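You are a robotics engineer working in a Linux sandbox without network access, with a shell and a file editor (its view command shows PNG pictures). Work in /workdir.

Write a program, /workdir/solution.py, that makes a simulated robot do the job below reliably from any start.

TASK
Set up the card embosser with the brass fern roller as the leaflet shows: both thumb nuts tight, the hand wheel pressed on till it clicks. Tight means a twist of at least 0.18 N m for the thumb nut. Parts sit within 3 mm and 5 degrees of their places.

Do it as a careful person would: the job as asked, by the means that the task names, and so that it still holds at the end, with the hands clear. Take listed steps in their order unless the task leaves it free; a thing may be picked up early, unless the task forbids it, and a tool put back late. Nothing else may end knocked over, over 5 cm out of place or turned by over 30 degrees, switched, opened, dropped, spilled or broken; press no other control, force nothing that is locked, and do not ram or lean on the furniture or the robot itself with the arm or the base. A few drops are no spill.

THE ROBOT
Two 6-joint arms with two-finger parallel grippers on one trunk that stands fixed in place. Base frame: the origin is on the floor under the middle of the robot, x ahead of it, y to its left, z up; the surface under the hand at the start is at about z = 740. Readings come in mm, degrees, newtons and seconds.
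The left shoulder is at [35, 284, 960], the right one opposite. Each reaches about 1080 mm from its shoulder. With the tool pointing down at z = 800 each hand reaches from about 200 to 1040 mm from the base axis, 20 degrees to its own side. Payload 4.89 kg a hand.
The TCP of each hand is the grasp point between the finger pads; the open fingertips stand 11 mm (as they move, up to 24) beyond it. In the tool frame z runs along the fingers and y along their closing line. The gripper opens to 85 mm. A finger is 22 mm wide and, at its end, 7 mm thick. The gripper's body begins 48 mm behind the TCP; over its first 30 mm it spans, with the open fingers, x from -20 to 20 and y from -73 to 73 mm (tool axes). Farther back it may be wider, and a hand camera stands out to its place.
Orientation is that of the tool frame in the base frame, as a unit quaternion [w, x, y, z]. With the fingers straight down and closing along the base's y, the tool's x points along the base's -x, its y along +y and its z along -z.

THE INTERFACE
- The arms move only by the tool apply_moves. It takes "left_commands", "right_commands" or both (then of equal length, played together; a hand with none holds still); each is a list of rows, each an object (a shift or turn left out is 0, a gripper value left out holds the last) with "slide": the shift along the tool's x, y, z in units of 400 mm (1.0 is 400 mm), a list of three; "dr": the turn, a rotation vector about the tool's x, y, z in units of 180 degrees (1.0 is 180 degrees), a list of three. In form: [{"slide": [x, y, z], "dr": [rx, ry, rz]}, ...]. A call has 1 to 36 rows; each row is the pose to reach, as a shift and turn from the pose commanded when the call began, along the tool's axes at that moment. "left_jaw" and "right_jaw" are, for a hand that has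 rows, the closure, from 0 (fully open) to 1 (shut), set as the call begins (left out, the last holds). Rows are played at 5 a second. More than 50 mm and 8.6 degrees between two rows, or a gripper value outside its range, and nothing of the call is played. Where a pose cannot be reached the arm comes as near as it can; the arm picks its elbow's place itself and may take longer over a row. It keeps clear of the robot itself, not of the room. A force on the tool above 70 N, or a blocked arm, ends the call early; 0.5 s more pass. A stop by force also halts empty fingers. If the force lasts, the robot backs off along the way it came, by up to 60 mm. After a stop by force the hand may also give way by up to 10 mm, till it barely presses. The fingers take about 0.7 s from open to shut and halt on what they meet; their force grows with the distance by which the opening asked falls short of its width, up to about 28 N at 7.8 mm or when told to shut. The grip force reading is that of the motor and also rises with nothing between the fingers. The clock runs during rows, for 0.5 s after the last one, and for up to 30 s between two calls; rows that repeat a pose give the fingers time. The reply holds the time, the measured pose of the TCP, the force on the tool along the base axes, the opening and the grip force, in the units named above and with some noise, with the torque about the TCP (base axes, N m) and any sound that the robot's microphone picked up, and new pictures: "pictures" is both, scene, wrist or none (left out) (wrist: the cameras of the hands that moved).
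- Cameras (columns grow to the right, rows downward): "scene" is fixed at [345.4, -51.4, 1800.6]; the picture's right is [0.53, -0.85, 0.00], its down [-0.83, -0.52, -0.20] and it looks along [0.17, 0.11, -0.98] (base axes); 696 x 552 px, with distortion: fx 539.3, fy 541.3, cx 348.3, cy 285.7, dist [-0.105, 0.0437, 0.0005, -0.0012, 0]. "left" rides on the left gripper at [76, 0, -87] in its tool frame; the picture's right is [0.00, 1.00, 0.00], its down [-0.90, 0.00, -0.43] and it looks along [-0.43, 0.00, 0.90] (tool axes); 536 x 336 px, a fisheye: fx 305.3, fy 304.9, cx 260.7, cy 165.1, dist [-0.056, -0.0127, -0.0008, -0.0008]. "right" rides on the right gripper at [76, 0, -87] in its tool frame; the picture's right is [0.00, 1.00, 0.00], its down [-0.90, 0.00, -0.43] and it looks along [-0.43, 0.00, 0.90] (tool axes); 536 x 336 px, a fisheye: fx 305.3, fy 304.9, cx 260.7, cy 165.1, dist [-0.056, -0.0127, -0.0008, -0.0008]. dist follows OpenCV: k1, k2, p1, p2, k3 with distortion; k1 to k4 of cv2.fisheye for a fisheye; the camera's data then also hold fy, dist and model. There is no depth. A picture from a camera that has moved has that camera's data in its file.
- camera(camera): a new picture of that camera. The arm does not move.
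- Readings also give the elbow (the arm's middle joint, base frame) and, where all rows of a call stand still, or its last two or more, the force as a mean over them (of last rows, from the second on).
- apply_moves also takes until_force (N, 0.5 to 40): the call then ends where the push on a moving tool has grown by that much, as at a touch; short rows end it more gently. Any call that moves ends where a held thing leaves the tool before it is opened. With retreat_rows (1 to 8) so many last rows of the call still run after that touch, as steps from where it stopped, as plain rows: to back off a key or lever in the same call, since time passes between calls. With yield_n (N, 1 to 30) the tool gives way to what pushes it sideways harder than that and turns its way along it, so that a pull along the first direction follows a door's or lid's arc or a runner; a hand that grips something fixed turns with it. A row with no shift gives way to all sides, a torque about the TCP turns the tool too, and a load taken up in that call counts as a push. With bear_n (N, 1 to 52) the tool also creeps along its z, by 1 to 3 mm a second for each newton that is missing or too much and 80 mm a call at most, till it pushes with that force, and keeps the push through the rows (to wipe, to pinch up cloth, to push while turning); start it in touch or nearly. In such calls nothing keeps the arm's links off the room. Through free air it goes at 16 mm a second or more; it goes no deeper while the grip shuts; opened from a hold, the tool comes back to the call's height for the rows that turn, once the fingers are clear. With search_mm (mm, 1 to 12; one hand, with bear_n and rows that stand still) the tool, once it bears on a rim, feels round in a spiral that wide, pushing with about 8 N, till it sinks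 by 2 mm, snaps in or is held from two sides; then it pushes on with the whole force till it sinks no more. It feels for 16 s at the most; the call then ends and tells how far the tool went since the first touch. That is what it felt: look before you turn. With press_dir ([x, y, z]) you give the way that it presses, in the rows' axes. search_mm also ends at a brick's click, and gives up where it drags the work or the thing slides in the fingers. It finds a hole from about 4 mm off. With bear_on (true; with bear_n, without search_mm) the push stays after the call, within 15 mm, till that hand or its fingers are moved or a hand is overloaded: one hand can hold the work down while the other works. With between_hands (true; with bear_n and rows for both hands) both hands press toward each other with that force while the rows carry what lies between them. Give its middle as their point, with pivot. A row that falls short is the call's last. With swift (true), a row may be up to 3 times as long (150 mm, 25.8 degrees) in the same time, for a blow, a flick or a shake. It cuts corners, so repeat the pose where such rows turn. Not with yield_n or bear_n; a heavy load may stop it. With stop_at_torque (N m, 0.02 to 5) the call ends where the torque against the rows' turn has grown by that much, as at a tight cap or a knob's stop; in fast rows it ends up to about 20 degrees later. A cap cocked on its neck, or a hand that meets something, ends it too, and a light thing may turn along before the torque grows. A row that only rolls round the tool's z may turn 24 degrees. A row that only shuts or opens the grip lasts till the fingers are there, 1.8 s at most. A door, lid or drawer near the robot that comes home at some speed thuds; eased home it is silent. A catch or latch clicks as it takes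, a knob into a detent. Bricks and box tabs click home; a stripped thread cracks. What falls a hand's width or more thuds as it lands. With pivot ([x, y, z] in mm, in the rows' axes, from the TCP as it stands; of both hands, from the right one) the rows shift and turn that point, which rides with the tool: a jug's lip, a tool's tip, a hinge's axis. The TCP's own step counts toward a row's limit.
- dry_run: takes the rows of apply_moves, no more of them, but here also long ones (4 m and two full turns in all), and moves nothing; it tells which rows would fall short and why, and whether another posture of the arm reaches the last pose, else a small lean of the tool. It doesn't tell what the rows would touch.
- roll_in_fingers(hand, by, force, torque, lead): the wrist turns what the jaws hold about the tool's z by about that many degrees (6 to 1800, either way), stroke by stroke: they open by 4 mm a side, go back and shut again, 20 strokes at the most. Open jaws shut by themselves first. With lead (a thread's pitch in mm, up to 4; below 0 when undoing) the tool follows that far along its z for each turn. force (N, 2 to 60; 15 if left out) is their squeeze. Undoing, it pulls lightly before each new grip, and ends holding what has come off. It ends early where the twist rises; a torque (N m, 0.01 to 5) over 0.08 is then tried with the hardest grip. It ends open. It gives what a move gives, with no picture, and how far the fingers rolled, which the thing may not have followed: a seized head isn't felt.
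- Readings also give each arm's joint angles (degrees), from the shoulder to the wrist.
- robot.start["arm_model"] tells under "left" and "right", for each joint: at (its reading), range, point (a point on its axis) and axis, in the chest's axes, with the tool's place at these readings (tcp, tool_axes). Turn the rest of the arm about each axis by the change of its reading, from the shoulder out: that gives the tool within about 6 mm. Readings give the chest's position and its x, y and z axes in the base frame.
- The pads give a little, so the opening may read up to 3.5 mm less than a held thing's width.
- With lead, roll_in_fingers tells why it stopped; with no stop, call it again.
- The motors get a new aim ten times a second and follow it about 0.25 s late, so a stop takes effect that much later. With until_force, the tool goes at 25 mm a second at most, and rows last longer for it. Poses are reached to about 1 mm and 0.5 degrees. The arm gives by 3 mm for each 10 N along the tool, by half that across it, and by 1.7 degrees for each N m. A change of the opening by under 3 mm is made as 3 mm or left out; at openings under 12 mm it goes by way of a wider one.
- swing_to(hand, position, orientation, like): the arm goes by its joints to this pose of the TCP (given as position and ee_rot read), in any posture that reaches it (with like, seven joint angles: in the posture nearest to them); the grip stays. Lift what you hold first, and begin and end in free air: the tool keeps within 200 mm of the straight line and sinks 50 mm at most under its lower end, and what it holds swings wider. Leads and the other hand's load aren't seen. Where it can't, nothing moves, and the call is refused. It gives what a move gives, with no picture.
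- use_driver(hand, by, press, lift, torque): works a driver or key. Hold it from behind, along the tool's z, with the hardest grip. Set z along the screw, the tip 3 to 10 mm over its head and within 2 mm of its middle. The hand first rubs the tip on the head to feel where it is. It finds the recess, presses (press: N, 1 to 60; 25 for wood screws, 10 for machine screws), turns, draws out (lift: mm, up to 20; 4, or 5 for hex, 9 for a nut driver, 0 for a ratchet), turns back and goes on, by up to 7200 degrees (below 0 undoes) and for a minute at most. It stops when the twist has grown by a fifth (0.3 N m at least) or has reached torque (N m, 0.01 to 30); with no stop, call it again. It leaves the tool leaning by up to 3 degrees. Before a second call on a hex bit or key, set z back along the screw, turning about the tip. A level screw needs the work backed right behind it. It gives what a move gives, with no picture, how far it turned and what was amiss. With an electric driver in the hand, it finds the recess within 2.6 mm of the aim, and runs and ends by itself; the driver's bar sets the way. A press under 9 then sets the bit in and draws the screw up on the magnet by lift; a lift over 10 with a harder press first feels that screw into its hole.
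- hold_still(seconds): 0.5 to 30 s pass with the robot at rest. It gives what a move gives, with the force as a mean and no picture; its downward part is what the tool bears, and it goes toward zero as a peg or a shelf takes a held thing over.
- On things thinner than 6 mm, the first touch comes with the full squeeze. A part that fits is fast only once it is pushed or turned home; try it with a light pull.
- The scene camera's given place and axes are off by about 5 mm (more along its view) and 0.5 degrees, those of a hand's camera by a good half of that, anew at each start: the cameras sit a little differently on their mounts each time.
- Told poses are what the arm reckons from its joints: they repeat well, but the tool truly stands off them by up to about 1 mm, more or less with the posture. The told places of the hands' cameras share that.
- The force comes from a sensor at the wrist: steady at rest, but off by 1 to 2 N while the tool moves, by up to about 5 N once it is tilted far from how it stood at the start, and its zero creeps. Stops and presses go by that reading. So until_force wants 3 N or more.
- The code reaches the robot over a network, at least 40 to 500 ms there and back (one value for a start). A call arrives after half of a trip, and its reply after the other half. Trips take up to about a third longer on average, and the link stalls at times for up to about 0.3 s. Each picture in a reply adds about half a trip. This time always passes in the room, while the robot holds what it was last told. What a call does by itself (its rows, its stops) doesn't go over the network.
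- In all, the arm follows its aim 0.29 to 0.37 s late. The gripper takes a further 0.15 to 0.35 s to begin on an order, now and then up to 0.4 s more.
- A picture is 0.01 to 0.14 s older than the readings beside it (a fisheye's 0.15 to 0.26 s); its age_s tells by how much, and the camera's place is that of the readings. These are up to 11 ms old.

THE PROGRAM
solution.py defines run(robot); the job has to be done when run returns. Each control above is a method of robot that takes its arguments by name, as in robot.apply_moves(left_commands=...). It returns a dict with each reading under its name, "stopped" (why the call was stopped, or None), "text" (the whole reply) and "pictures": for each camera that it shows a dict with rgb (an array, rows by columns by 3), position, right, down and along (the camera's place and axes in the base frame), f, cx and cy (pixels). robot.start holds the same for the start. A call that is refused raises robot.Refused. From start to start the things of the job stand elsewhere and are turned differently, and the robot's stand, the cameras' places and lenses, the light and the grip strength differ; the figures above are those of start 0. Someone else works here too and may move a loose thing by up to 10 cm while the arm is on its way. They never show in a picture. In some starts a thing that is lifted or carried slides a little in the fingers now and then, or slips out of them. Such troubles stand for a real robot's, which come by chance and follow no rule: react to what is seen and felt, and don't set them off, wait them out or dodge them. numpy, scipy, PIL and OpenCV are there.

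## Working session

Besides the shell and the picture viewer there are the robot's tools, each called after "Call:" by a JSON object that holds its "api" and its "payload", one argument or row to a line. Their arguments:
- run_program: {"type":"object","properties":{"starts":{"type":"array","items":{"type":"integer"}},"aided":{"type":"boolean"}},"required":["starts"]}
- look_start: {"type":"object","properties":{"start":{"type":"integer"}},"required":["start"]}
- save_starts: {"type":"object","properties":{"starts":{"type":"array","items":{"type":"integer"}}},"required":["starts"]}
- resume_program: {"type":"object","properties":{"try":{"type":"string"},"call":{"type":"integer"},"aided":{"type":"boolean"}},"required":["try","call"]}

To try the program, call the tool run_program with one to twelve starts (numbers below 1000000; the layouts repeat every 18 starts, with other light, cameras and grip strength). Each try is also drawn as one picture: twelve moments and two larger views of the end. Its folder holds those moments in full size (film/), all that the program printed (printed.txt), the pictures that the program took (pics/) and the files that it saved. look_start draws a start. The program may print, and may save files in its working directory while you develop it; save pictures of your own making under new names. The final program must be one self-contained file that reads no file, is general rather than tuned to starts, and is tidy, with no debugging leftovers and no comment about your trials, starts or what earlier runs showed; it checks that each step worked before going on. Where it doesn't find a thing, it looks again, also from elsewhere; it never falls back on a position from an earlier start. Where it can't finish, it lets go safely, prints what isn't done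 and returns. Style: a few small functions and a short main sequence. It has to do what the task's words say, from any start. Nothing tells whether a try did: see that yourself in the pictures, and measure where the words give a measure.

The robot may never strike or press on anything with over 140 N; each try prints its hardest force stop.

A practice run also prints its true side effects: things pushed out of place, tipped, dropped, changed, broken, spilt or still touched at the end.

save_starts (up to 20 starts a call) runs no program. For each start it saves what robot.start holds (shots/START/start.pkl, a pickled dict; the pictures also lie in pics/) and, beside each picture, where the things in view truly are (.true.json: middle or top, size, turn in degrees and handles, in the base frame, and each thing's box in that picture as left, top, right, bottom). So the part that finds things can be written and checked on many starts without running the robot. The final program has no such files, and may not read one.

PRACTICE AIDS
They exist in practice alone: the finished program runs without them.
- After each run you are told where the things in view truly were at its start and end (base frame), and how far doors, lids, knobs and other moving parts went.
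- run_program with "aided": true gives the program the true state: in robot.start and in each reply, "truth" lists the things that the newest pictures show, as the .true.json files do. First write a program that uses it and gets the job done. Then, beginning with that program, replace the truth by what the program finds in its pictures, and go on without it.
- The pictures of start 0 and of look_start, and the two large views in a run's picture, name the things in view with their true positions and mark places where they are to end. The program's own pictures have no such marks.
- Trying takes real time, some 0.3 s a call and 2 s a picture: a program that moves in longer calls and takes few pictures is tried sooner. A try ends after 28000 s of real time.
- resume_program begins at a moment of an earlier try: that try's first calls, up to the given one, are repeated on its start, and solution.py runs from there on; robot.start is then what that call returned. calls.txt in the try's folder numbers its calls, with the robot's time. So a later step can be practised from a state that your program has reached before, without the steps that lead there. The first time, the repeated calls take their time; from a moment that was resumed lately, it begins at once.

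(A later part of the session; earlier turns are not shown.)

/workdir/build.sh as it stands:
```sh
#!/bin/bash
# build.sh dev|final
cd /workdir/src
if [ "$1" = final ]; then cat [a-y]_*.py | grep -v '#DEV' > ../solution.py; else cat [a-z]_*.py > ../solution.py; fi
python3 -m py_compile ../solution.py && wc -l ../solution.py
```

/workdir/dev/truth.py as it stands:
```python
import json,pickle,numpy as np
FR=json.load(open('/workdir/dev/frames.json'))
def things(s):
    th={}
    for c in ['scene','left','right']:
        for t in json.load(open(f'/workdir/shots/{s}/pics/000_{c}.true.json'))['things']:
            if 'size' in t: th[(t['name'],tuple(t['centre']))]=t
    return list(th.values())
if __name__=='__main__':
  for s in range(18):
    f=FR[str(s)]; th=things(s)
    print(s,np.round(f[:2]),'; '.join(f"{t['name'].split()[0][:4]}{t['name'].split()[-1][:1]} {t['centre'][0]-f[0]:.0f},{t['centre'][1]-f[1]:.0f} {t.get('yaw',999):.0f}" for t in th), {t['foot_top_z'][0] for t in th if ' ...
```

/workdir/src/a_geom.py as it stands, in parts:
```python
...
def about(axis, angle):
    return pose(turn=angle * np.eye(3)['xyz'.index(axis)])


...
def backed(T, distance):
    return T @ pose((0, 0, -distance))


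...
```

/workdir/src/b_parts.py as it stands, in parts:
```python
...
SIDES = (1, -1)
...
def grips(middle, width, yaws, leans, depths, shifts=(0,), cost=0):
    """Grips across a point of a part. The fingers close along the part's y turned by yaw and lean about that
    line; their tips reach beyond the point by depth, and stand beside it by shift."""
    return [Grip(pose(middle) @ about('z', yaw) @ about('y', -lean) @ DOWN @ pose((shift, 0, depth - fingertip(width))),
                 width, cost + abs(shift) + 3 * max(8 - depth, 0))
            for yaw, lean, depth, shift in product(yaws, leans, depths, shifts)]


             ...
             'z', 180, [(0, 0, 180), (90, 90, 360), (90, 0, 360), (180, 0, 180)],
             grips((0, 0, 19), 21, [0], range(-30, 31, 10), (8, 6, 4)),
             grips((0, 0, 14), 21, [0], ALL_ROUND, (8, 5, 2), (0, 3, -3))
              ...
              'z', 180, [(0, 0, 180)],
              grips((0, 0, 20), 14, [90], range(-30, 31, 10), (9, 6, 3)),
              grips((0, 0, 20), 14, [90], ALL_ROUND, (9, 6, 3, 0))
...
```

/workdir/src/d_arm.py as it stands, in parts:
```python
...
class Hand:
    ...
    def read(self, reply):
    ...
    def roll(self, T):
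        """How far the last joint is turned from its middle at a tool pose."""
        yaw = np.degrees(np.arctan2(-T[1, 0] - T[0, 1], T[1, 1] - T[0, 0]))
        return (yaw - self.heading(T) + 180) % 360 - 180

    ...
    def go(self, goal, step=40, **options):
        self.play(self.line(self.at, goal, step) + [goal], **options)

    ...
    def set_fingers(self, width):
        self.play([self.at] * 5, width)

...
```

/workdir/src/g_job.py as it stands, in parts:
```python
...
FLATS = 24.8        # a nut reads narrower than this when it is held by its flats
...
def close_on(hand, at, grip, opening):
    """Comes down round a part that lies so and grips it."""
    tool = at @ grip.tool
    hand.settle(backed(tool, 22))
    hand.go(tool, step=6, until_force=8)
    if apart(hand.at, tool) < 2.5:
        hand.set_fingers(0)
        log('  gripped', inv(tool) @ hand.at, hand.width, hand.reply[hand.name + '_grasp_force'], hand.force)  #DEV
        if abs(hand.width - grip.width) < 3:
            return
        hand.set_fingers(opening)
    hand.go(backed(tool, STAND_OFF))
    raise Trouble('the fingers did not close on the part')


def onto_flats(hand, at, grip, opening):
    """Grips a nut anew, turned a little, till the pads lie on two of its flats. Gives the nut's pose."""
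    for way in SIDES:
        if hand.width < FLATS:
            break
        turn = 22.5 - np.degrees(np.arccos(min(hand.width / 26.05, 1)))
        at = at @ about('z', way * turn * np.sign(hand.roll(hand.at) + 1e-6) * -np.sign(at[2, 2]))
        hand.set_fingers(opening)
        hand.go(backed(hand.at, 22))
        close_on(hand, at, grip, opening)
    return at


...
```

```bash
                          options=options, result=result), open(name + '.pkl', 'wb'))
        print('   [' + name + ']', end=' ')
    return result
E
./build.sh dev
cat > dev/t_plan.py <<'E'
import sys,time,pickle
sys.path.insert(0,'/workdir'); sys.path.insert(0,'/workdir/dev')
import solution as S
from solution import *
from truth import things,FR
K={k.name:k for k,_ in STEPS}
class R:
    Refused=KeyError
    def __init__(s,st): s.start=st
def play(self,poses,width=None,**o):
    prev=self.at
    for T in poses:
        d=inv(prev)@T; assert norm(d[:3,3])<50 and norm(turn_of(d))<8.6,(d,); prev=T
        if self.load:
            p=carry(inv(self.frame),(T@self.hold)[:3,3]); stats['minx']=min(stats['minx'],p[0]); stats['maxz']=max(stats['maxz'],p[2]); stats['rows']+=1
    self.at=poses[-1]
    if width is not None: self.width=width
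Hand.play=play; Hand.look=lambda s:None
stats={}
def setup(s):
    b=Bench(R(pickle.load(open(f'/workdir/shots/{s}/start.pkl','rb'))))
    b.frame=pose((*FR[str(s)][:2],741))
    for h in b.hands: h.frame=b.frame
    leaf=b.frame@pose((86,0,0))
    for t in things(s):
        n=t['name']; c=t['centre']; y=t.get('yaw',0)
        if n=='embosser leaflet': leaf=pose((c[0]-102,c[1],740),(0,0,y+90))
        if n not in K: continue
        k=K[n]
        if k in(RUBBER,FERN):
            T=pose(c,(0,0,y))
            if k is RUBBER: T=T@pose((0,8.5,0))
        elif k is WHEEL: T=pose(c,(0,0,y+180))
        elif k is NUT: T=pose((*c[:2],740))
        else: T=pose((*c[:2],740),(0,0,y+90))
        b.loose.append(Part(k,T,0.8))
        b.fixed+=placed({FERN:CRADLE,WHEEL:CHOCK}.get(k,[]),T)
    b.tall=placed(FRAME,b.frame)+placed(LEAFLET,leaf)
    b.fixed+=placed(FRAME,b.frame)+[WALL.at(b.frame)]+placed(LEAFLET_BULK,leaf)
    return b
def step(b,part,seat):
    kind=part.kind; out=[]
    for _ in range(6):
        t=time.time()
        n=len(close_views(b,part))
        f=plan_fitting(b,part,seat,b.obstacles(part)); p=f or plan_moving(b,part,seat)
        h,g=p.hand,p.grip
        room=grip_room(h,p.start,g,b.obstacles(part))
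        b.travel(h,backed(p.start@g.tool,STAND_OFF),g.opening)
        h.at=raised(p.start@g.tool,LIFT); h.load=part; h.hold=inv(g.tool); h.width=g.width
        stats.update(minx=0,maxz=0,rows=0)
        b.travel(h,(way_in(kind,p.goal,kind.entry+LINE_UP) if f else raised(p.goal,25))@g.tool)
        out.append(f"{'fit' if f else 'MOVE'} {h.name[0]} v{n} c{p.cost:.0f}/{g.cost:.0f} room{room:.0f} lean{lean_of(p.start@g.tool):.0f}>{lean_of(p.goal@g.tool):.0f} rows{stats['rows']} x{stats['minx']:.0f} z{stats['maxz']:.0f} {time.time()-t:.1f}s"+('' if f else S._fmt(inv(b.frame)@p.goal)))
        h.load=None; part.at=p.goal; h.at=backed(p.goal@g.tool,STAND_OFF); h.width=g.width+7
        if f: break
    assert len(close_views(b,part))==2
    if kind in(NUT,WHEEL):
        h,g,at=fastening(b,part,seat,NUT.fitting if kind is NUT else PRESSING)
        b.travel(h,way_in(kind,at,30)@g.tool,31 if kind is NUT else 0)
        out.append(f'fasten {h.name[0]} roll{h.roll(at@g.tool):.0f} lean{lean_of(at@g.tool):.0f} st{h.stretch(at@g.tool):.0f}')
    b.loose.remove(part); b.fitted.append(part)
    return out
if __name__=='__main__':
  for s in map(int,sys.argv[1:]):
    b=setup(s); print('start',s)
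    for kind,seat in STEPS:
        part=min((p for p in b.loose if p.kind is kind),key=lambda p:apart(p.at,b.frame@seat))
        try: print('  ',kind.name[:6],' | '.join(step(b,part,seat)))
        except Trouble as e:
            print('  ',kind.name,'TROUBLE',e)
            for h in b.hands: h.load=None; h.at=h.home
            part.at=b.frame@seat; b.loose.remove(part); b.fitted.append(part)
E
python3 dev/t_plan.py 0 5
```

```text
1307 ../solution.py
start 0
   rubber fit l v2 c44/0 room16 lean0>0 rows11 x-103 z178 1.5s
   fern r fit l v2 c46/0 room16 lean0>0 rows11 x-60 z178 1.2s
   pressu fit r v2 c63/0 room6 lean0>0 rows16 x0 z167 1.1s
   pressu fit r v2 c40/0 room20 lean0>0 rows12 x-90 z167 1.2s
   bridge fit l v2 c47/0 room20 lean0>0 rows8 x-103 z180 1.5s
   thumb  fit l v2 c60/3 room20 lean0>0 rows24 x-16 z180 1.3s | fasten l roll133 lean0 st618
   thumb  fit r v2 c56/3 room20 lean0>0 rows26 x-121 z140 1.1s | fasten l roll128 lean0 st635
   hand w fit r v2 c86/0 room8 lean20>20 rows15 x0 z71 1.1s | fasten r roll82 lean36 st528
start 5
   rubber fit l v2 c63/0 room16 lean0>20 rows12 x-88 z178 1.3s
   fern r fit l v2 c65/0 room16 lean0>20 rows12 x-34 z178 1.3s
   pressu fit r v2 c56/0 room20 lean0>0 rows17 x-60 z139 0.9s
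   pressu fit r v2 c46/0 room20 lean0>0 rows12 x-120 z167 0.9s
   bridge fit r v2 c59/0 room20 lean0>0 rows27 x0 z180 1.1s
   thumb nut TROUBLE no hand can take the thumb nut where it lies
   thumb  fit r v2 c61/3 room20 lean0>0 rows18 x-129 z140 0.9s | fasten r roll109 lean0 st717
   hand wheel TROUBLE no hand can take the hand wheel where it lies
```

```bash
cd /workdir; (python3 dev/t_plan.py 1 2 3 4 6 7 8 9 > /tmp/p1.txt 2>&1 & python3 dev/t_plan.py 10 11 12 13 14 15 16 17 > /tmp/p2.txt 2>&1; wait); cat /tmp/p1.txt /tmp/p2.txt | grep -E "start|TROUBLE|MOVE|room[0-7] |hand w|Error|lean[0-9]+>[1-9]|x-1[5-9]|x-2"
```

```text
start 1
   hand w fit r v2 c79/0 room8 lean20>22 rows8 x-0 z67 1.2s | fasten r roll84 lean36 st574
start 2
   thumb  fit l v2 c83/3 room6 lean0>0 rows38 x0 z180 1.6s | fasten l roll132 lean0 st708
   thumb  fit r v2 c66/3 room20 lean0>0 rows16 x-20 z140 1.0s | fasten l roll125 lean0 st719
   hand w fit r v2 c107/9 room5 lean22>22 rows11 x-0 z71 1.1s | fasten r roll84 lean36 st619
start 3
   pressu fit l v2 c106/12 room20 lean30>30 rows22 x-0 z167 1.3s
   pressu MOVE r v2 c119/8 room10 lean60>60 rows9 x-20 z79 1.1s<-20.0 -300.0 -1.5 | 0.0 0.0 150.0> | fit l v2 c69/0 room20 lean10>10 rows11 x-17 z167 1.2s
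   thumb  MOVE r v2 c80/12 room17 lean30>30 rows9 x-20 z37 1.4s<-20.0 -180.0 -0.5 | 0.0 0.0 30.0> | fit l v2 c64/3 room20 lean0>0 rows23 x-20 z140 1.1s | fasten l roll133 lean0 st727
   hand w fit r v2 c108/9 room5 lean22>20 rows9 x0 z68 1.2s | fasten r roll79 lean36 st700
start 4
   thumb  MOVE r v2 c74/15 room12 lean30>30 rows16 x-20 z139 1.8s<-20.0 -180.0 -0.5 | 0.0 0.0 0.0> | fit r v2 c62/3 room20 lean0>0 rows22 x-20 z140 0.9s | fasten r roll104 lean0 st689
   hand w fit r v2 c100/0 room8 lean20>22 rows11 x-0 z71 1.0s | fasten r roll92 lean36 st588
start 6
   pressure block TROUBLE no hand can take the pressure block where it lies
   pressu fit r v2 c73/0 room20 lean10>10 rows14 x-36 z167 1.0s
   thumb  MOVE l v2 c45/6 room3 lean0>0 rows3 x-130 z32 1.9s<-130.0 60.0 -0.5 | 0.0 0.0 0.0> | fit l v2 c59/3 room20 lean0>0 rows21 x-125 z180 1.0s | fasten l roll127 lean0 st744
   thumb  MOVE r v2 c31/6 room20 lean0>0 rows6 x-60 z36 1.6s<-60.0 -180.0 -0.5 | 0.0 0.0 30.0> | fit l v2 c64/3 room20 lean0>0 rows23 x-60 z140 1.3s | fasten l roll136 lean0 st746
   hand w fit r v2 c88/0 room8 lean20>20 rows5 x0 z64 1.4s | fasten r roll81 lean36 st692
start 7
   thumb  fit r v2 c59/3 room20 lean0>0 rows20 x-19 z180 1.0s | fasten l roll126 lean0 st664
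   thumb  fit r v2 c59/3 room20 lean0>0 rows16 x-20 z140 1.2s | fasten l roll135 lean0 st695
   hand wheel TROUBLE no hand can take the hand wheel where it lies
start 8
   pressu fit r v2 c51/0 room20 lean0>0 rows16 x-17 z167 1.2s
   thumb  fit r v2 c73/3 room20 lean0>0 rows18 x-20 z140 1.1s | fasten r roll104 lean0 st692
   hand wheel TROUBLE no hand can take the hand wheel where it lies
start 9
   bridge fit r v2 c45/0 room20 lean0>0 rows18 x-20 z180 1.3s
   thumb  fit r v2 c60/3 room20 lean0>0 rows22 x-20 z140 1.2s | fasten r roll106 lean0 st582
   hand w fit r v2 c101/9 room5 lean22>22 rows12 x-0 z111 1.1s | fasten r roll97 lean36 st481
start 10
   thumb  fit r v2 c64/3 room20 lean0>0 rows24 x-20 z140 1.1s | fasten l roll139 lean0 st613
   hand w fit r v2 c83/0 room8 lean20>20 rows9 x0 z111 1.2s | fasten r roll79 lean36 st549
start 11
   rubber fit l v2 c59/0 room16 lean0>10 rows16 x-128 z178 1.4s
   fern r fit l v2 c61/0 room16 lean0>10 rows15 x-60 z178 1.4s
   thumb  MOVE r v2 c29/6 room14 lean0>0 rows4 x-130 z34 1.5s<-130.0 -180.0 -0.5 | 0.0 0.0 0.0> | fit l v2 c82/3 room20 lean0>0 rows24 x-125 z180 1.1s | fasten l roll137 lean0 st792
   thumb  fit r v2 c64/3 room20 lean0>0 rows16 x-27 z140 1.0s | fasten r roll105 lean0 st737
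   hand w fit r v2 c101/0 room8 lean20>22 rows11 x-0 z71 1.0s | fasten r roll92 lean36 st641
start 12
   thumb  fit r v2 c57/3 room20 lean0>0 rows21 x-29 z140 1.1s | fasten l roll132 lean0 st663
   hand w fit r v2 c81/0 room8 lean20>22 rows11 x-0 z71 1.2s | fasten r roll87 lean36 st505
start 13
   pressu fit r v2 c74/0 room9 lean10>10 rows27 x-0 z167 1.3s
   thumb  MOVE r v2 c46/6 room15 lean15>15 rows10 x-20 z79 1.5s<-20.0 -180.0 -0.5 | 0.0 0.0 0.0> | fit r v2 c61/3 room20 lean0>0 rows20 x-20 z140 1.0s | fasten l roll130 lean0 st706
   hand w fit r v2 c82/0 room8 lean20>22 rows9 x-0 z111 1.2s | fasten r roll88 lean36 st554
start 14
   bridge fit r v2 c46/0 room20 lean0>0 rows18 x-22 z180 1.2s
   thumb  fit r v2 c71/3 room11 lean0>0 rows8 x-20 z140 1.5s | fasten l roll133 lean0 st734
   hand w fit r v2 c83/0 room8 lean20>22 rows9 x-0 z71 1.3s | fasten r roll92 lean36 st541
start 15
   pressu fit r v2 c92/6 room20 lean20>20 rows15 x-0 z127 1.1s
   thumb  MOVE r v2 c31/6 room20 lean0>0 rows5 x-60 z35 1.7s<-60.0 -180.0 -0.5 | 0.0 0.0 0.0> | fit l v2 c69/3 room20 lean0>0 rows29 x-60 z180 1.3s | fasten l roll131 lean0 st756
   hand w fit r v2 c117/9 room5 lean22>22 rows11 x-0 z111 1.3s | fasten r roll85 lean36 st669
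start 16
   pressu fit r v2 c69/0 room20 lean10>10 rows13 x-71 z127 1.2s
   hand w MOVE r v2 c42/0 room18 lean30>0 rows12 x-20 z71 1.2s<-20.0 -180.0 24.7 | 0.0 0.0 0.0> | fit r v2 c77/0 room20 lean22>22 rows3 x-10 z54 1.1s | fasten r roll88 lean36 st648
start 17
   pressu fit l v2 c52/0 room15 lean10>10 rows14 x-24 z139 1.2s
   thumb  fit r v2 c59/3 room15 lean0>0 rows24 x-20 z140 1.2s | fasten l roll128 lean0 st635
   hand w fit r v2 c80/0 room8 lean20>20 rows8 x0 z71 1.3s | fasten r roll83 lean36 st524
```

```bash
cd /workdir
python3 - <<'E'
s=open('src/b_parts.py').read()
s=s.replace("grips((0, 0, 19), 21, [0], range(-30, 31, 10), (8, 6, 4))","grips((0, 0, 19), 21, [0], range(-20, 21, 10), (8, 6))")
s=s.replace("grips((0, 0, 20), 14, [90], range(-30, 31, 10), (9, 6, 3))","grips((0, 0, 20), 14, [90], range(-20, 21, 10), (9, 6))")
open('src/b_parts.py','w').write(s)
s=open('src/g_job.py').read()
a=s.index("    for way in SIDES:\n        if hand.width < FLATS"); b=s.index("        hand.set_fingers(opening)\n        hand.go(backed(hand.at, 22))")
s=s[:a]+'''    way = -1 if hand.roll(hand.at) * at[2, 2] > 0 else 1
    for _ in range(2):
        if hand.width < FLATS:
            break
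        turn = 22.5 - np.degrees(np.arccos(min(hand.width / 26.05, 1)))
        at, way = at @ about('z', way * turn), way if turn > 11 else -way
'''+s[b:]
open('src/g_job.py','w').write(s)
E
./build.sh dev
```

```text
1308 ../solution.py
```

Call:
{"api": "run_program", "payload": {
  "starts": [36]
}}

```text
start 36: the program ran to its end; ended at 3158 s after 1563 calls; force stops 0; side effects: none; picture: runs/016_start36/film.png
truly, at the start (base frame, mm): rubber roller middle [578.0, 313.0, 772.0], turned 31.0 degrees; fern roller middle [635.0, 357.0, 772.0], turned 31.0 degrees; pressure block middle [580.0, -271.0, 752.0], turned -101.0 degrees; pressure block middle [823.0, -256.0, 752.0], turned 67.0 degrees; bridge plate middle [568.0, 70.0, 755.0], turned 99.0 degrees; thumb nut middle [667.0, -181.0, 747.0], turned 134.0 degrees; thumb nut middle [562.0, -161.0, 747.0], turned 81.0 degrees; hand wheel middle [833.0, -182.0, 772.0], turned -142.0 degrees; ribbed roller middle [697.0, 394.0, 772.0], turned 31.0 degrees; roller cradle middle [636.0, 357.0, 757.0], turned -59.0 degrees; embosser leaflet middle [873.0, 87.0, 873.0], turned -90.0 degrees; chock block middle [832.0, -184.0, 746.0], turned -52.0 degrees
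truly, at the end (base frame, mm): rubber roller middle [685.0, 67.0, 784.0], turned 0.0 degrees; fern roller middle [685.0, 75.0, 820.0], turned 0.0 degrees; pressure block middle [685.0, 20.0, 842.0], turned -90.0 degrees; bridge plate middle [686.0, 74.0, 870.0], turned 90.0 degrees; thumb nut middle [705.0, 130.0, 870.0], turned -138.0 degrees; thumb nut middle [665.0, 20.0, 870.0], turned 177.0 degrees; hand wheel middle [685.0, -2.0, 784.0], turned -180.0 degrees; yellow t-shirt middle [583.0, -646.0, 762.0], its own corners (two of the hem, then the upper outer ends) [[564.0, -698.0, 743.0], [582.0, -639.0, 742.0], [650.0, -667.0, 741.0], [471.0, -596.0, 741.0]], the middle of its top edge [591.0, -589.0, 742.0], 22% lying open; roller cradle middle [636.0, 358.0, 757.0], turned -59.0 degrees; gift tray middle [555.0, 670.0, 760.0], turned -90.0 degrees; ribbed roller middle [697.0, 394.0, 772.0], turned 31.0 degrees
e is now the mea 
 2972   stroke 133.38 [-0.10 1.23 -0.27] [-0.60 1.60 -0.50] [-0.01 0.17 -0.35] 24.00
 2974     twist -0.13 134.22 24.00
 2977     twist 0.20 131.69 24.30
 2980     twist 0.28 128.73 25.00
 2984     twist 0.22 125.70 25.00
 2987     twist 0.16 122.90 25.30
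 2990     twist 0.14 119.41 25.60
 2993     twist 0.12 116.57 25.60
 2997     twist 0.10 113.77 25.90
 3000     twist 0.09 110.53 25.90
 3003     twist -0.01 107.50 25.90
 3020   gripped <0.2 1.1 -0.7 | -0.1 -0.2 -0.1> 25.60 25.40 [-2.80 -2.30 0.10]
 3033   gripped <-0.5 1.1 -0.2 | -0.3 -0.2 0.1> 25.00 26.00 [-3.50 -0.20 0.00]
 3048   gripped <0.2 1.2 -0.1 | -0.2 0.3 0.3> 24.30 26.00 [-2.50 -1.00 0.10]
 3049    stopped: stopped in row 2 (left hand): the torque grew by the amount asked; the commanded pose is now the mea 
 3049   stroke 130.31 [0.13 1.18 0.03] [0.10 -0.30 -0.60] [0.06 0.18 -0.01] 24.30
 3050     twist 0.13 130.62 24.30
 3054     twist 0.30 127.92 25.00
 3066 recognise thumb nut <666.8 20.6 862.7 | 0.0 -0.9 2.7> ((0.85, <666.7 20.7 863.1 | 0.6 -1.0 -7.4>))
   [k067_inspect]
 3066 in seat? 0.38 1.20 <0.2 0.2 -0.2 | 0.6 -1.0 -7.5>
 3080 recognise hand wheel <841.2 -181.9 765.7 | 0.0 0.0 38.5> ((0.50, <834.2 -183.2 772.1 | 0.0 0.0 38.4>))
   [k068_inspect]
 3080 in seat? 228.37 38.33 <147.6 -181.8 -12.7 | 0.0 0.0 38.3>
   [k069_take]  3084 take right hand wheel 0.72 <-0.3 2.7 0.1 | -0.0 -0.0 -0.0> tool <835.1 -188.0 783.1 | -146.2 68.0 19.4> 22.27
 3095   gripped <-0.5 0.2 -0.5 | -0.1 -0.3 -0.0> 51.20 25.30 [1.10 0.60 -0.90]
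   [k070_hold]  3100   hold 0.70 <0.5 0.4 -1.8 | 0.0 0.0 0.0> 0.69 <0.5 0.4 -1.7 | -0.0 -0.3 -0.0>
   [k071_line_up]  3100   frame here 0.65 <-0.5 0.2 0.0 | 0.0 0.0 0.0>
 3105   lined up <0.2 -19.5 0.0 | -0.3 -0.4 0.0> [0.30 0.30 -1.10]
 3108   in <0.0 -0.6 -0.2 | 0.0 0.1 0.0> [0.30 -2.20 -0.70]
 3119 recognise hand wheel <684.7 -2.6 785.4 | 0.0 0.1 0.2> ((0.73, <684.8 -2.9 785.2 | -0.0 -0.5 0.2>))
   [k072_inspect]
 3119 in seat? 1.69 0.21 <-1.6 -1.4 0.4 | -0.0 -0.5 0.2>
 3130   press 10 <-1.3 0.2 0.0 | 0.1 0.4 0.3> [0.50 -8.80 -1.20] 
 3133   press 14 <-1.5 0.1 0.1 | -0.0 0.5 0.2> [-1.70 -14.10 -0.50] 
 3136   press 18 <-2.2 -0.1 0.3 | -0.0 0.7 0.3> [-2.20 -17.20 -0.10] 
 3139    stopped: None snap
 3139   press 22 <-2.9 0.3 0.7 | -0.2 0.9 0.3> [-4.00 -21.90 -0.40] snap
 3150 recognise hand wheel <684.8 -2.9 785.2 | -0.0 -0.5 0.2> ((0.71, <685.2 -1.4 785.1 | -0.9 -0.6 0.2>))
   [k073_inspect]
 3150 in seat? 1.35 0.92 <-1.3 0.1 0.2 | -0.9 -0.6 0.1>
Done.
```

```bash
cd /workdir; cat runs/016_start36/printed.txt | grep -v "twist\|^   \[k" | cut -c1-230 | head -130
```

```text
    5 frame 0.67 <688.0 71.5 743.9 | 0.0 0.0 0.3>
    8 leaflet 1.00 <779.4 71.8 743.9 | 0.0 0.0 -0.1> (0.59, 0.79, 1.00, 1.00)
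   58 survey ((bridge plate, 0.99, <569.8 70.2 740.0 | 0.0 0.0 9.4>), (rubber roller, 0.91, <575.0 320.6 772.0 | 0.0 0.0 31.0>), (pressure block, 0.72, <828.6 -260.0 763.7 | 175.0 -42.0 -0.0>), (thumb nut, 0.72, <564.0 -160.0 740.
   66 survey ((bridge plate, 0.99, <569.8 70.2 740.0 | 0.0 0.0 9.4>), (thumb nut, 0.94, <666.8 -180.4 740.5 | 0.0 0.0 -12.9>), (rubber roller, 0.91, <575.0 320.6 772.0 | 0.0 0.0 31.0>), (thumb nut, 0.86, <561.6 -160.9 740.5 | 0.0 
   79 recognise rubber roller <575.0 320.6 772.0 | 0.0 0.0 31.0> ((0.69, <575.3 320.7 772.1 | 0.0 0.0 30.7>))
   79 in seat? 269.54 30.68 <-111.0 245.3 -12.7 | 0.0 0.0 30.7>
   95   gripped <0.0 0.1 -0.2 | 0.1 -0.1 -0.3> 35.50 25.60 [0.00 0.10 0.20]
  106   lined up <0.7 -0.1 84.7 | 0.2 -0.0 -0.5> [-0.30 -0.10 -2.50]
  108    stopped: stopped in row 6 (left hand): the force on the tool changed by as much as was asked; the commanded p 
  108   in <-0.3 -0.2 70.1 | 0.4 -0.0 -0.1> [-0.10 0.20 -3.10]
  109    stopped: stopped in row 3 (left hand): the force on the tool changed by as much as was asked; the commanded p 
  109   in <-0.3 -0.1 66.1 | 0.1 0.2 -0.0> [0.00 0.30 -3.10]
  113    stopped: stopped in row 13 (left hand): the force on the tool changed by as much as was asked; the commanded  
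  113   in <-0.1 -0.2 22.6 | 0.1 0.2 0.1> [-0.40 0.30 -3.10]
  122   lined up <0.4 -0.3 84.1 | 0.1 0.2 -0.1> [0.20 0.00 -2.60]
  128    stopped: stopped in row 23 (left hand): the force on the tool changed by as much as was asked; the commanded  
  128   in <-0.2 0.2 0.8 | -0.3 -0.2 -0.1> [-0.60 -0.10 -1.80]
  141 recognise rubber roller <686.4 76.0 785.6 | -0.3 -0.2 0.0> ((0.62, <687.0 76.1 784.0 | -0.9 1.5 -0.1>))
  141 in seat? 1.17 0.91 <0.6 0.6 -0.8 | -0.9 1.5 -0.1>
  150 recognise fern roller <636.8 358.1 772.0 | 0.0 0.0 30.9> ((0.52, <636.8 357.6 772.0 | 0.0 0.0 30.9>))
  150 in seat? 290.61 30.85 <-49.5 282.2 -48.8 | 0.0 0.0 30.8>
  164   gripped <0.3 -0.3 -0.5 | 0.4 -0.2 0.0> 35.50 25.40 [-0.50 -0.20 0.20]
  175   lined up <0.5 0.4 48.5 | -0.5 -0.2 0.1> [-0.30 -0.30 -4.00]
  179    stopped: stopped in row 14 (left hand): the force on the tool changed by as much as was asked; the commanded  
  179   in <-0.2 -0.5 0.5 | -0.0 0.2 0.1> [0.00 0.10 -2.00]
  192 recognise fern roller <686.5 75.3 821.4 | -0.0 0.2 0.2> ((0.43, <686.9 74.7 819.9 | -0.1 0.2 -0.0>))
  192 in seat? 1.29 0.12 <0.4 -0.8 -0.9 | -0.1 0.2 -0.1>
  209 recognise pressure block <828.6 -260.0 763.7 | 175.0 -42.0 -0.0> ((0.75, <823.1 -255.8 769.3 | 175.5 -36.4 -0.4>))
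  209 in seat? 414.38 179.17 <136.5 -386.4 -61.5 | 175.5 -36.4 -0.4>
Trying again: the pressure block is no longer where it was.
  222 recognise pressure block <823.1 -255.8 769.3 | 175.5 -36.4 -0.4> ((0.70, <823.2 -255.8 769.3 | 175.9 -35.9 0.7>))
  222 in seat? 414.37 179.36 <136.5 -386.4 -61.5 | 175.9 -36.0 0.7>
Trying again: the pressure block is no longer where it was.
  236 recognise pressure block <823.2 -255.8 769.3 | 175.9 -35.9 0.7> ((0.69, <822.9 -255.8 769.5 | 175.8 -36.4 0.4>))
  236 in seat? 414.31 179.50 <136.2 -386.4 -61.3 | 175.8 -36.5 0.4>
Trying again: the pressure block is no longer where it was.
  250 recognise pressure block <822.9 -255.8 769.5 | 175.8 -36.4 0.4> ((0.64, <822.8 -256.1 769.0 | -174.4 35.4 2.0>))
  250 in seat? 414.57 177.56 <136.1 -386.7 -61.9 | -174.3 35.5 2.0>
Trying again: the pressure block is no longer where it was.
  265 recognise pressure block <822.8 -256.1 769.0 | -174.4 35.4 2.0> ((0.66, <823.0 -256.4 769.1 | -174.1 34.7 2.0>))
  265 in seat? 414.91 177.17 <136.4 -387.0 -61.8 | -174.1 34.7 2.0>
Trying again: the pressure block is no longer where it was.
  281 recognise pressure block <823.0 -256.4 769.1 | -174.1 34.7 2.0> ((0.74, <823.1 -255.9 769.6 | 175.3 -36.2 -0.5>))
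  281 in seat? 414.41 178.93 <136.4 -386.5 -61.2 | 175.3 -36.3 -0.5>
Trying again: the pressure block is no longer where it was.
  295 recognise pressure block <823.1 -255.9 769.6 | 175.3 -36.2 -0.5> ((0.69, <822.8 -255.5 769.7 | 174.9 -36.0 1.3>))
  295 in seat? 413.96 178.33 <136.1 -386.1 -61.1 | 174.9 -36.1 1.3>
  308   gripped <-0.3 0.0 0.3 | -0.1 0.2 -0.2> 21.80 25.60 [-0.70 0.30 0.10]
  319    stopped: stopped in row 7 (right hand): the force on the tool changed by as much as was asked; the commanded  
  319   set down <2.7 0.3 0.6 | -0.0 -0.1 0.4> [0.40 1.80 0.40]
  336 recognise pressure block <626.9 -104.0 757.5 | -69.5 -69.1 -69.0> ((0.66, <627.3 -79.2 755.0 | 67.6 -70.3 67.6>))
  336 in seat? 230.67 90.00 <-59.2 -209.6 -75.8 | 67.6 -70.3 67.6>
  353   gripped <0.1 -0.3 0.4 | -0.4 -0.1 -0.1> 21.10 25.80 [0.20 2.70 -0.30]
  365    stopped: stopped in row 7 (right hand): the force on the tool changed by as much as was asked; the commanded  
  365   set down <0.4 0.1 3.4 | 0.0 -0.0 -0.2> [0.50 2.10 -0.50]
  381 recognise pressure block <626.4 -104.9 742.9 | -0.0 -0.1 -120.2> ((0.86, <628.0 -103.0 741.5 | 0.5 -0.3 -120.3>))
  381 in seat? 256.77 0.46 <-58.6 -233.5 -89.4 | 0.5 -0.3 -120.3>
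  394   gripped <0.2 -0.0 -0.2 | -0.3 -0.2 -0.1> 21.10 26.00 [0.00 0.40 0.90]
  406   lined up <0.6 -0.2 26.9 | -0.2 0.4 -0.1> [-0.40 0.70 0.00]
  408   in <0.4 -0.2 -0.7 | -0.1 -0.2 0.2> [-0.10 0.40 1.90]
  428 recognise pressure block <685.3 129.7 830.9 | -0.1 -0.2 0.3> ((0.86, <686.9 130.6 830.3 | -0.1 -0.4 0.3>))
  428 in seat? 0.68 0.40 <0.5 0.1 -0.5 | -0.1 -0.4 0.3>
  440 recognise pressure block <580.7 -271.5 763.7 | 179.1 -17.5 -0.0> ((0.66, <579.9 -270.6 769.6 | 178.4 -18.7 0.1>))
  440 in seat? 315.97 179.35 <-106.8 -291.0 -61.3 | 178.4 -18.7 0.1>
  455   gripped <-0.4 0.3 0.1 | -0.3 0.0 0.0> 21.10 25.50 [-0.30 0.70 -0.70]
  466    stopped: stopped in row 6 (right hand): the force on the tool changed by as much as was asked; the commanded  
  466   set down <3.4 0.1 0.6 | -0.2 0.1 0.1> [-0.10 1.80 0.20]
  482 recognise pressure block <587.0 -264.1 758.2 | -90.9 -52.1 -90.8> ((0.66, <599.5 -242.6 755.0 | 46.3 -81.1 46.3>))
  482 in seat? 287.26 90.00 <-87.2 -263.0 -75.9 | 46.2 -81.1 46.2>
  499   gripped <-0.1 0.1 -0.2 | -0.2 -0.1 0.2> 21.80 26.50 [0.10 1.40 -0.60]
  510    stopped: stopped in row 8 (right hand): the force on the tool changed by as much as was asked; the commanded  
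  510   set down <-0.2 0.3 3.9 | 0.1 0.3 0.1> [0.40 2.10 -0.50]
  527 recognise pressure block <587.1 -264.6 743.4 | 0.4 0.1 -119.9> ((0.88, <587.1 -265.0 741.8 | -0.0 -0.8 -119.6>))
  527 in seat? 315.18 0.63 <-99.5 -285.5 -89.0 | -0.0 -0.8 -119.7>
  540   gripped <-0.3 0.0 -0.5 | -0.0 -0.1 -0.1> 21.80 25.60 [0.40 0.40 -0.20]
  551   lined up <-0.9 0.1 26.8 | 0.2 -0.3 -0.1> [0.60 1.30 -0.80]
  554    stopped: stopped in row 9 (right hand): the force on the tool changed by as much as was asked; the commanded  
  554   in <0.1 -0.7 0.5 | -0.3 0.1 -0.1> [-0.10 0.60 -1.00]
  566 recognise pressure block <685.1 18.9 832.1 | -0.3 0.1 -0.0> ((0.76, <685.4 18.9 831.7 | -0.9 -1.4 -0.4>))
  566 in seat? 2.10 1.62 <-1.1 -1.6 0.9 | -0.9 -1.3 -0.4>
  576 recognise bridge plate <569.8 70.2 740.0 | 0.0 0.0 9.4> ((0.81, <568.0 69.8 740.1 | 0.0 0.0 9.3>))
  576 in seat? 165.32 0.00 <-118.4 -5.7 -115.2 | 0.0 0.0 9.2>
  594   gripped <-0.7 -0.7 -0.3 | 0.2 0.0 0.2> 14.10 25.80 [-0.10 0.00 -0.40]
  604   lined up <-0.0 -0.5 16.2 | -0.1 -0.3 -0.0> [-0.30 0.00 -1.90]
  607    stopped: stopped in row 6 (left hand): the force on the tool changed by as much as was asked; the commanded p 
  607   in <-0.6 0.8 0.0 | -0.3 0.3 -0.0> [-0.20 -0.30 -1.90]
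  621 recognise bridge plate <687.2 75.1 855.4 | 0.5 0.5 -180.0> ((0.74, <687.6 74.8 854.8 | -0.2 -0.3 0.1>))
  621 in seat? 1.41 0.31 <1.1 -0.7 -0.5 | -0.2 -0.3 0.1>
  636 recognise thumb nut <666.8 -180.4 740.5 | 0.0 0.0 -12.9> ((0.93, <666.6 -180.6 740.7 | 0.0 0.0 -5.8>))
  636 in seat? 336.74 0.00 <-40.0 -311.1 -122.6 | 0.0 0.0 -5.8>
  656   gripped <-0.1 -0.0 -0.5 | 0.0 -0.4 0.4> 25.60 25.50 [-0.10 -0.20 -0.20]
  667   gripped <0.1 -0.8 0.4 | 0.1 -0.2 -0.1> 24.00 26.10 [-0.20 -0.20 -0.10]
  677   lined up <-0.1 0.3 8.0 | 0.1 -0.1 -0.0> [-0.20 -0.10 -1.00]
  679    stopped: stopped in row 4 (left hand): the force on the tool changed by as much as was asked; the commanded p 
  679   in <0.5 0.1 4.6 | 0.2 -0.1 -0.0> [0.00 0.10 0.10]
  689   pulled 2.80 [-6.50 2.30 -3.30] <1.1 1.4 3.8 | 0.2 -0.2 91.6>
  692    stopped: stopped in row 3 (left hand): the held thing left the tool; the commanded pose is now the measured o 
Trying again: the thumb nut slipped out of the fingers.
  704 recognise thumb nut <706.0 130.4 878.1 | 0.0 -0.2 -148.3> ((0.82, <706.3 130.6 867.4 | -0.7 0.2 5.5>))
  704 in seat? 0.10 0.71 <-0.0 0.0 4.1 | -0.7 0.2 5.5>
  722   gripped <0.2 1.1 -0.2 | -0.3 0.2 0.0> 24.00 25.70 [-2.60 -1.60 -0.50]
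  730   stroke -134.82 [-0.21 0.80 0.83] [-10.10 0.50 4.60] [0.15 0.12 0.03] 24.00
  744   gripped <-0.6 1.2 0.0 | -0.2 0.3 0.0> 24.00 26.00 [-2.50 -1.10 -0.50]
  752   stroke -134.72 [-0.26 1.60 0.83] [-10.60 0.10 3.90] [0.26 0.13 0.03] 24.00
  770   gripped <0.0 1.0 -0.1 | -0.5 -0.4 0.2> 24.00 26.00 [-2.50 -0.80 -0.20]
  778   stroke -135.36 [-0.34 0.96 0.83] [-10.10 0.80 2.30] [0.02 0.26 0.02] 24.00
  795   gripped <-0.0 1.0 0.0 | -0.4 0.1 0.2> 24.00 26.00 [-3.10 -1.40 -0.30]
  803   stroke -134.70 [-0.33 0.97 0.63] [-8.40 0.30 3.10] [0.05 0.28 0.03] 24.00
  818   gripped <-0.2 1.2 0.1 | -0.3 0.4 0.1> 24.00 25.60 [-3.80 -2.10 -0.30]
  826   stroke -134.58 [-0.17 1.07 1.03] [-10.10 0.30 4.80] [0.19 0.15 0.01] 24.00
  843   gripped <0.8 1.1 -0.2 | -0.0 -0.3 -0.3> 24.00 26.30 [-3.40 -2.10 0.30]
  849    stopped: stopped in row 25 (left hand): the torque grew by the amount asked; the commanded pose is now the me 
  849   stroke -59.33 [-1.02 0.89 0.33] [-1.50 0.00 -0.60] [0.00 -0.08 -0.12] 24.00
  898   gripped <0.0 1.3 -0.2 | 0.1 0.5 0.2> 25.00 25.40 [-3.70 -1.70 -0.10]
  912   gripped <-0.1 1.1 0.0 | -0.3 -0.2 -0.2> 25.60 25.50 [-4.90 -1.20 0.50]
  925   gripped <0.1 1.1 0.5 | -0.5 -0.4 -0.0> 24.00 25.60 [-3.00 -2.20 -0.60]
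  927    stopped: stopped in row 2 (left hand): the torque grew by the amount asked; the commanded pose is now the mea 
  927   stroke 141.53 [-0.08 1.09 0.63] [-1.00 -0.30 -0.50] [0.03 -0.09 -0.19] 24.00
  969   gripped <0.2 0.9 -0.3 | -0.3 -0.0 -0.1> 25.90 25.80 [-4.10 -0.20 -0.90]
  984   gripped <-0.1 0.8 -0.7 | -0.4 -0.2 -0.2> 24.30 25.60 [-4.60 1.10 -1.00]
  985    stopped: stopped in row 2 (left hand): the torque grew by the amount asked; the commanded pose is now the mea 
  985   stroke 93.62 [0.13 0.79 -0.57] [-2.10 1.30 -1.20] [0.00 0.03 -0.24] 24.00
 1032   gripped <0.1 1.0 0.4 | -0.4 -0.1 -0.2> 25.90 26.00 [-4.60 0.00 0.00]
 1046   gripped <0.1 1.0 -0.1 | -0.5 -0.1 0.3> 24.30 25.80 [-2.10 0.90 -0.90]
 1048    stopped: stopped in row 2 (left hand): the torque grew by the amount asked; the commanded pose is now the mea 
 1048   stroke 91.52 [-0.61 1.02 0.33] [-1.30 2.30 -1.20] [0.10 -0.04 -0.32] 24.00
 1096   gripped <-0.7 1.3 -0.8 | -0.2 -0.0 0.4> 25.90 25.70 [-4.70 0.00 -0.30]
 1109   gripped <-0.1 0.8 -0.4 | -0.2 0.3 0.2> 24.30 26.00 [-4.00 0.50 -1.20]
 1111    stopped: stopped in row 2 (left hand): the torque grew by the amount asked; the commanded pose is now the mea 
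 1111   stroke 88.97 [-0.11 0.84 -0.17] [-2.10 1.70 -1.10] [0.01 -0.11 -0.28] 24.00
```

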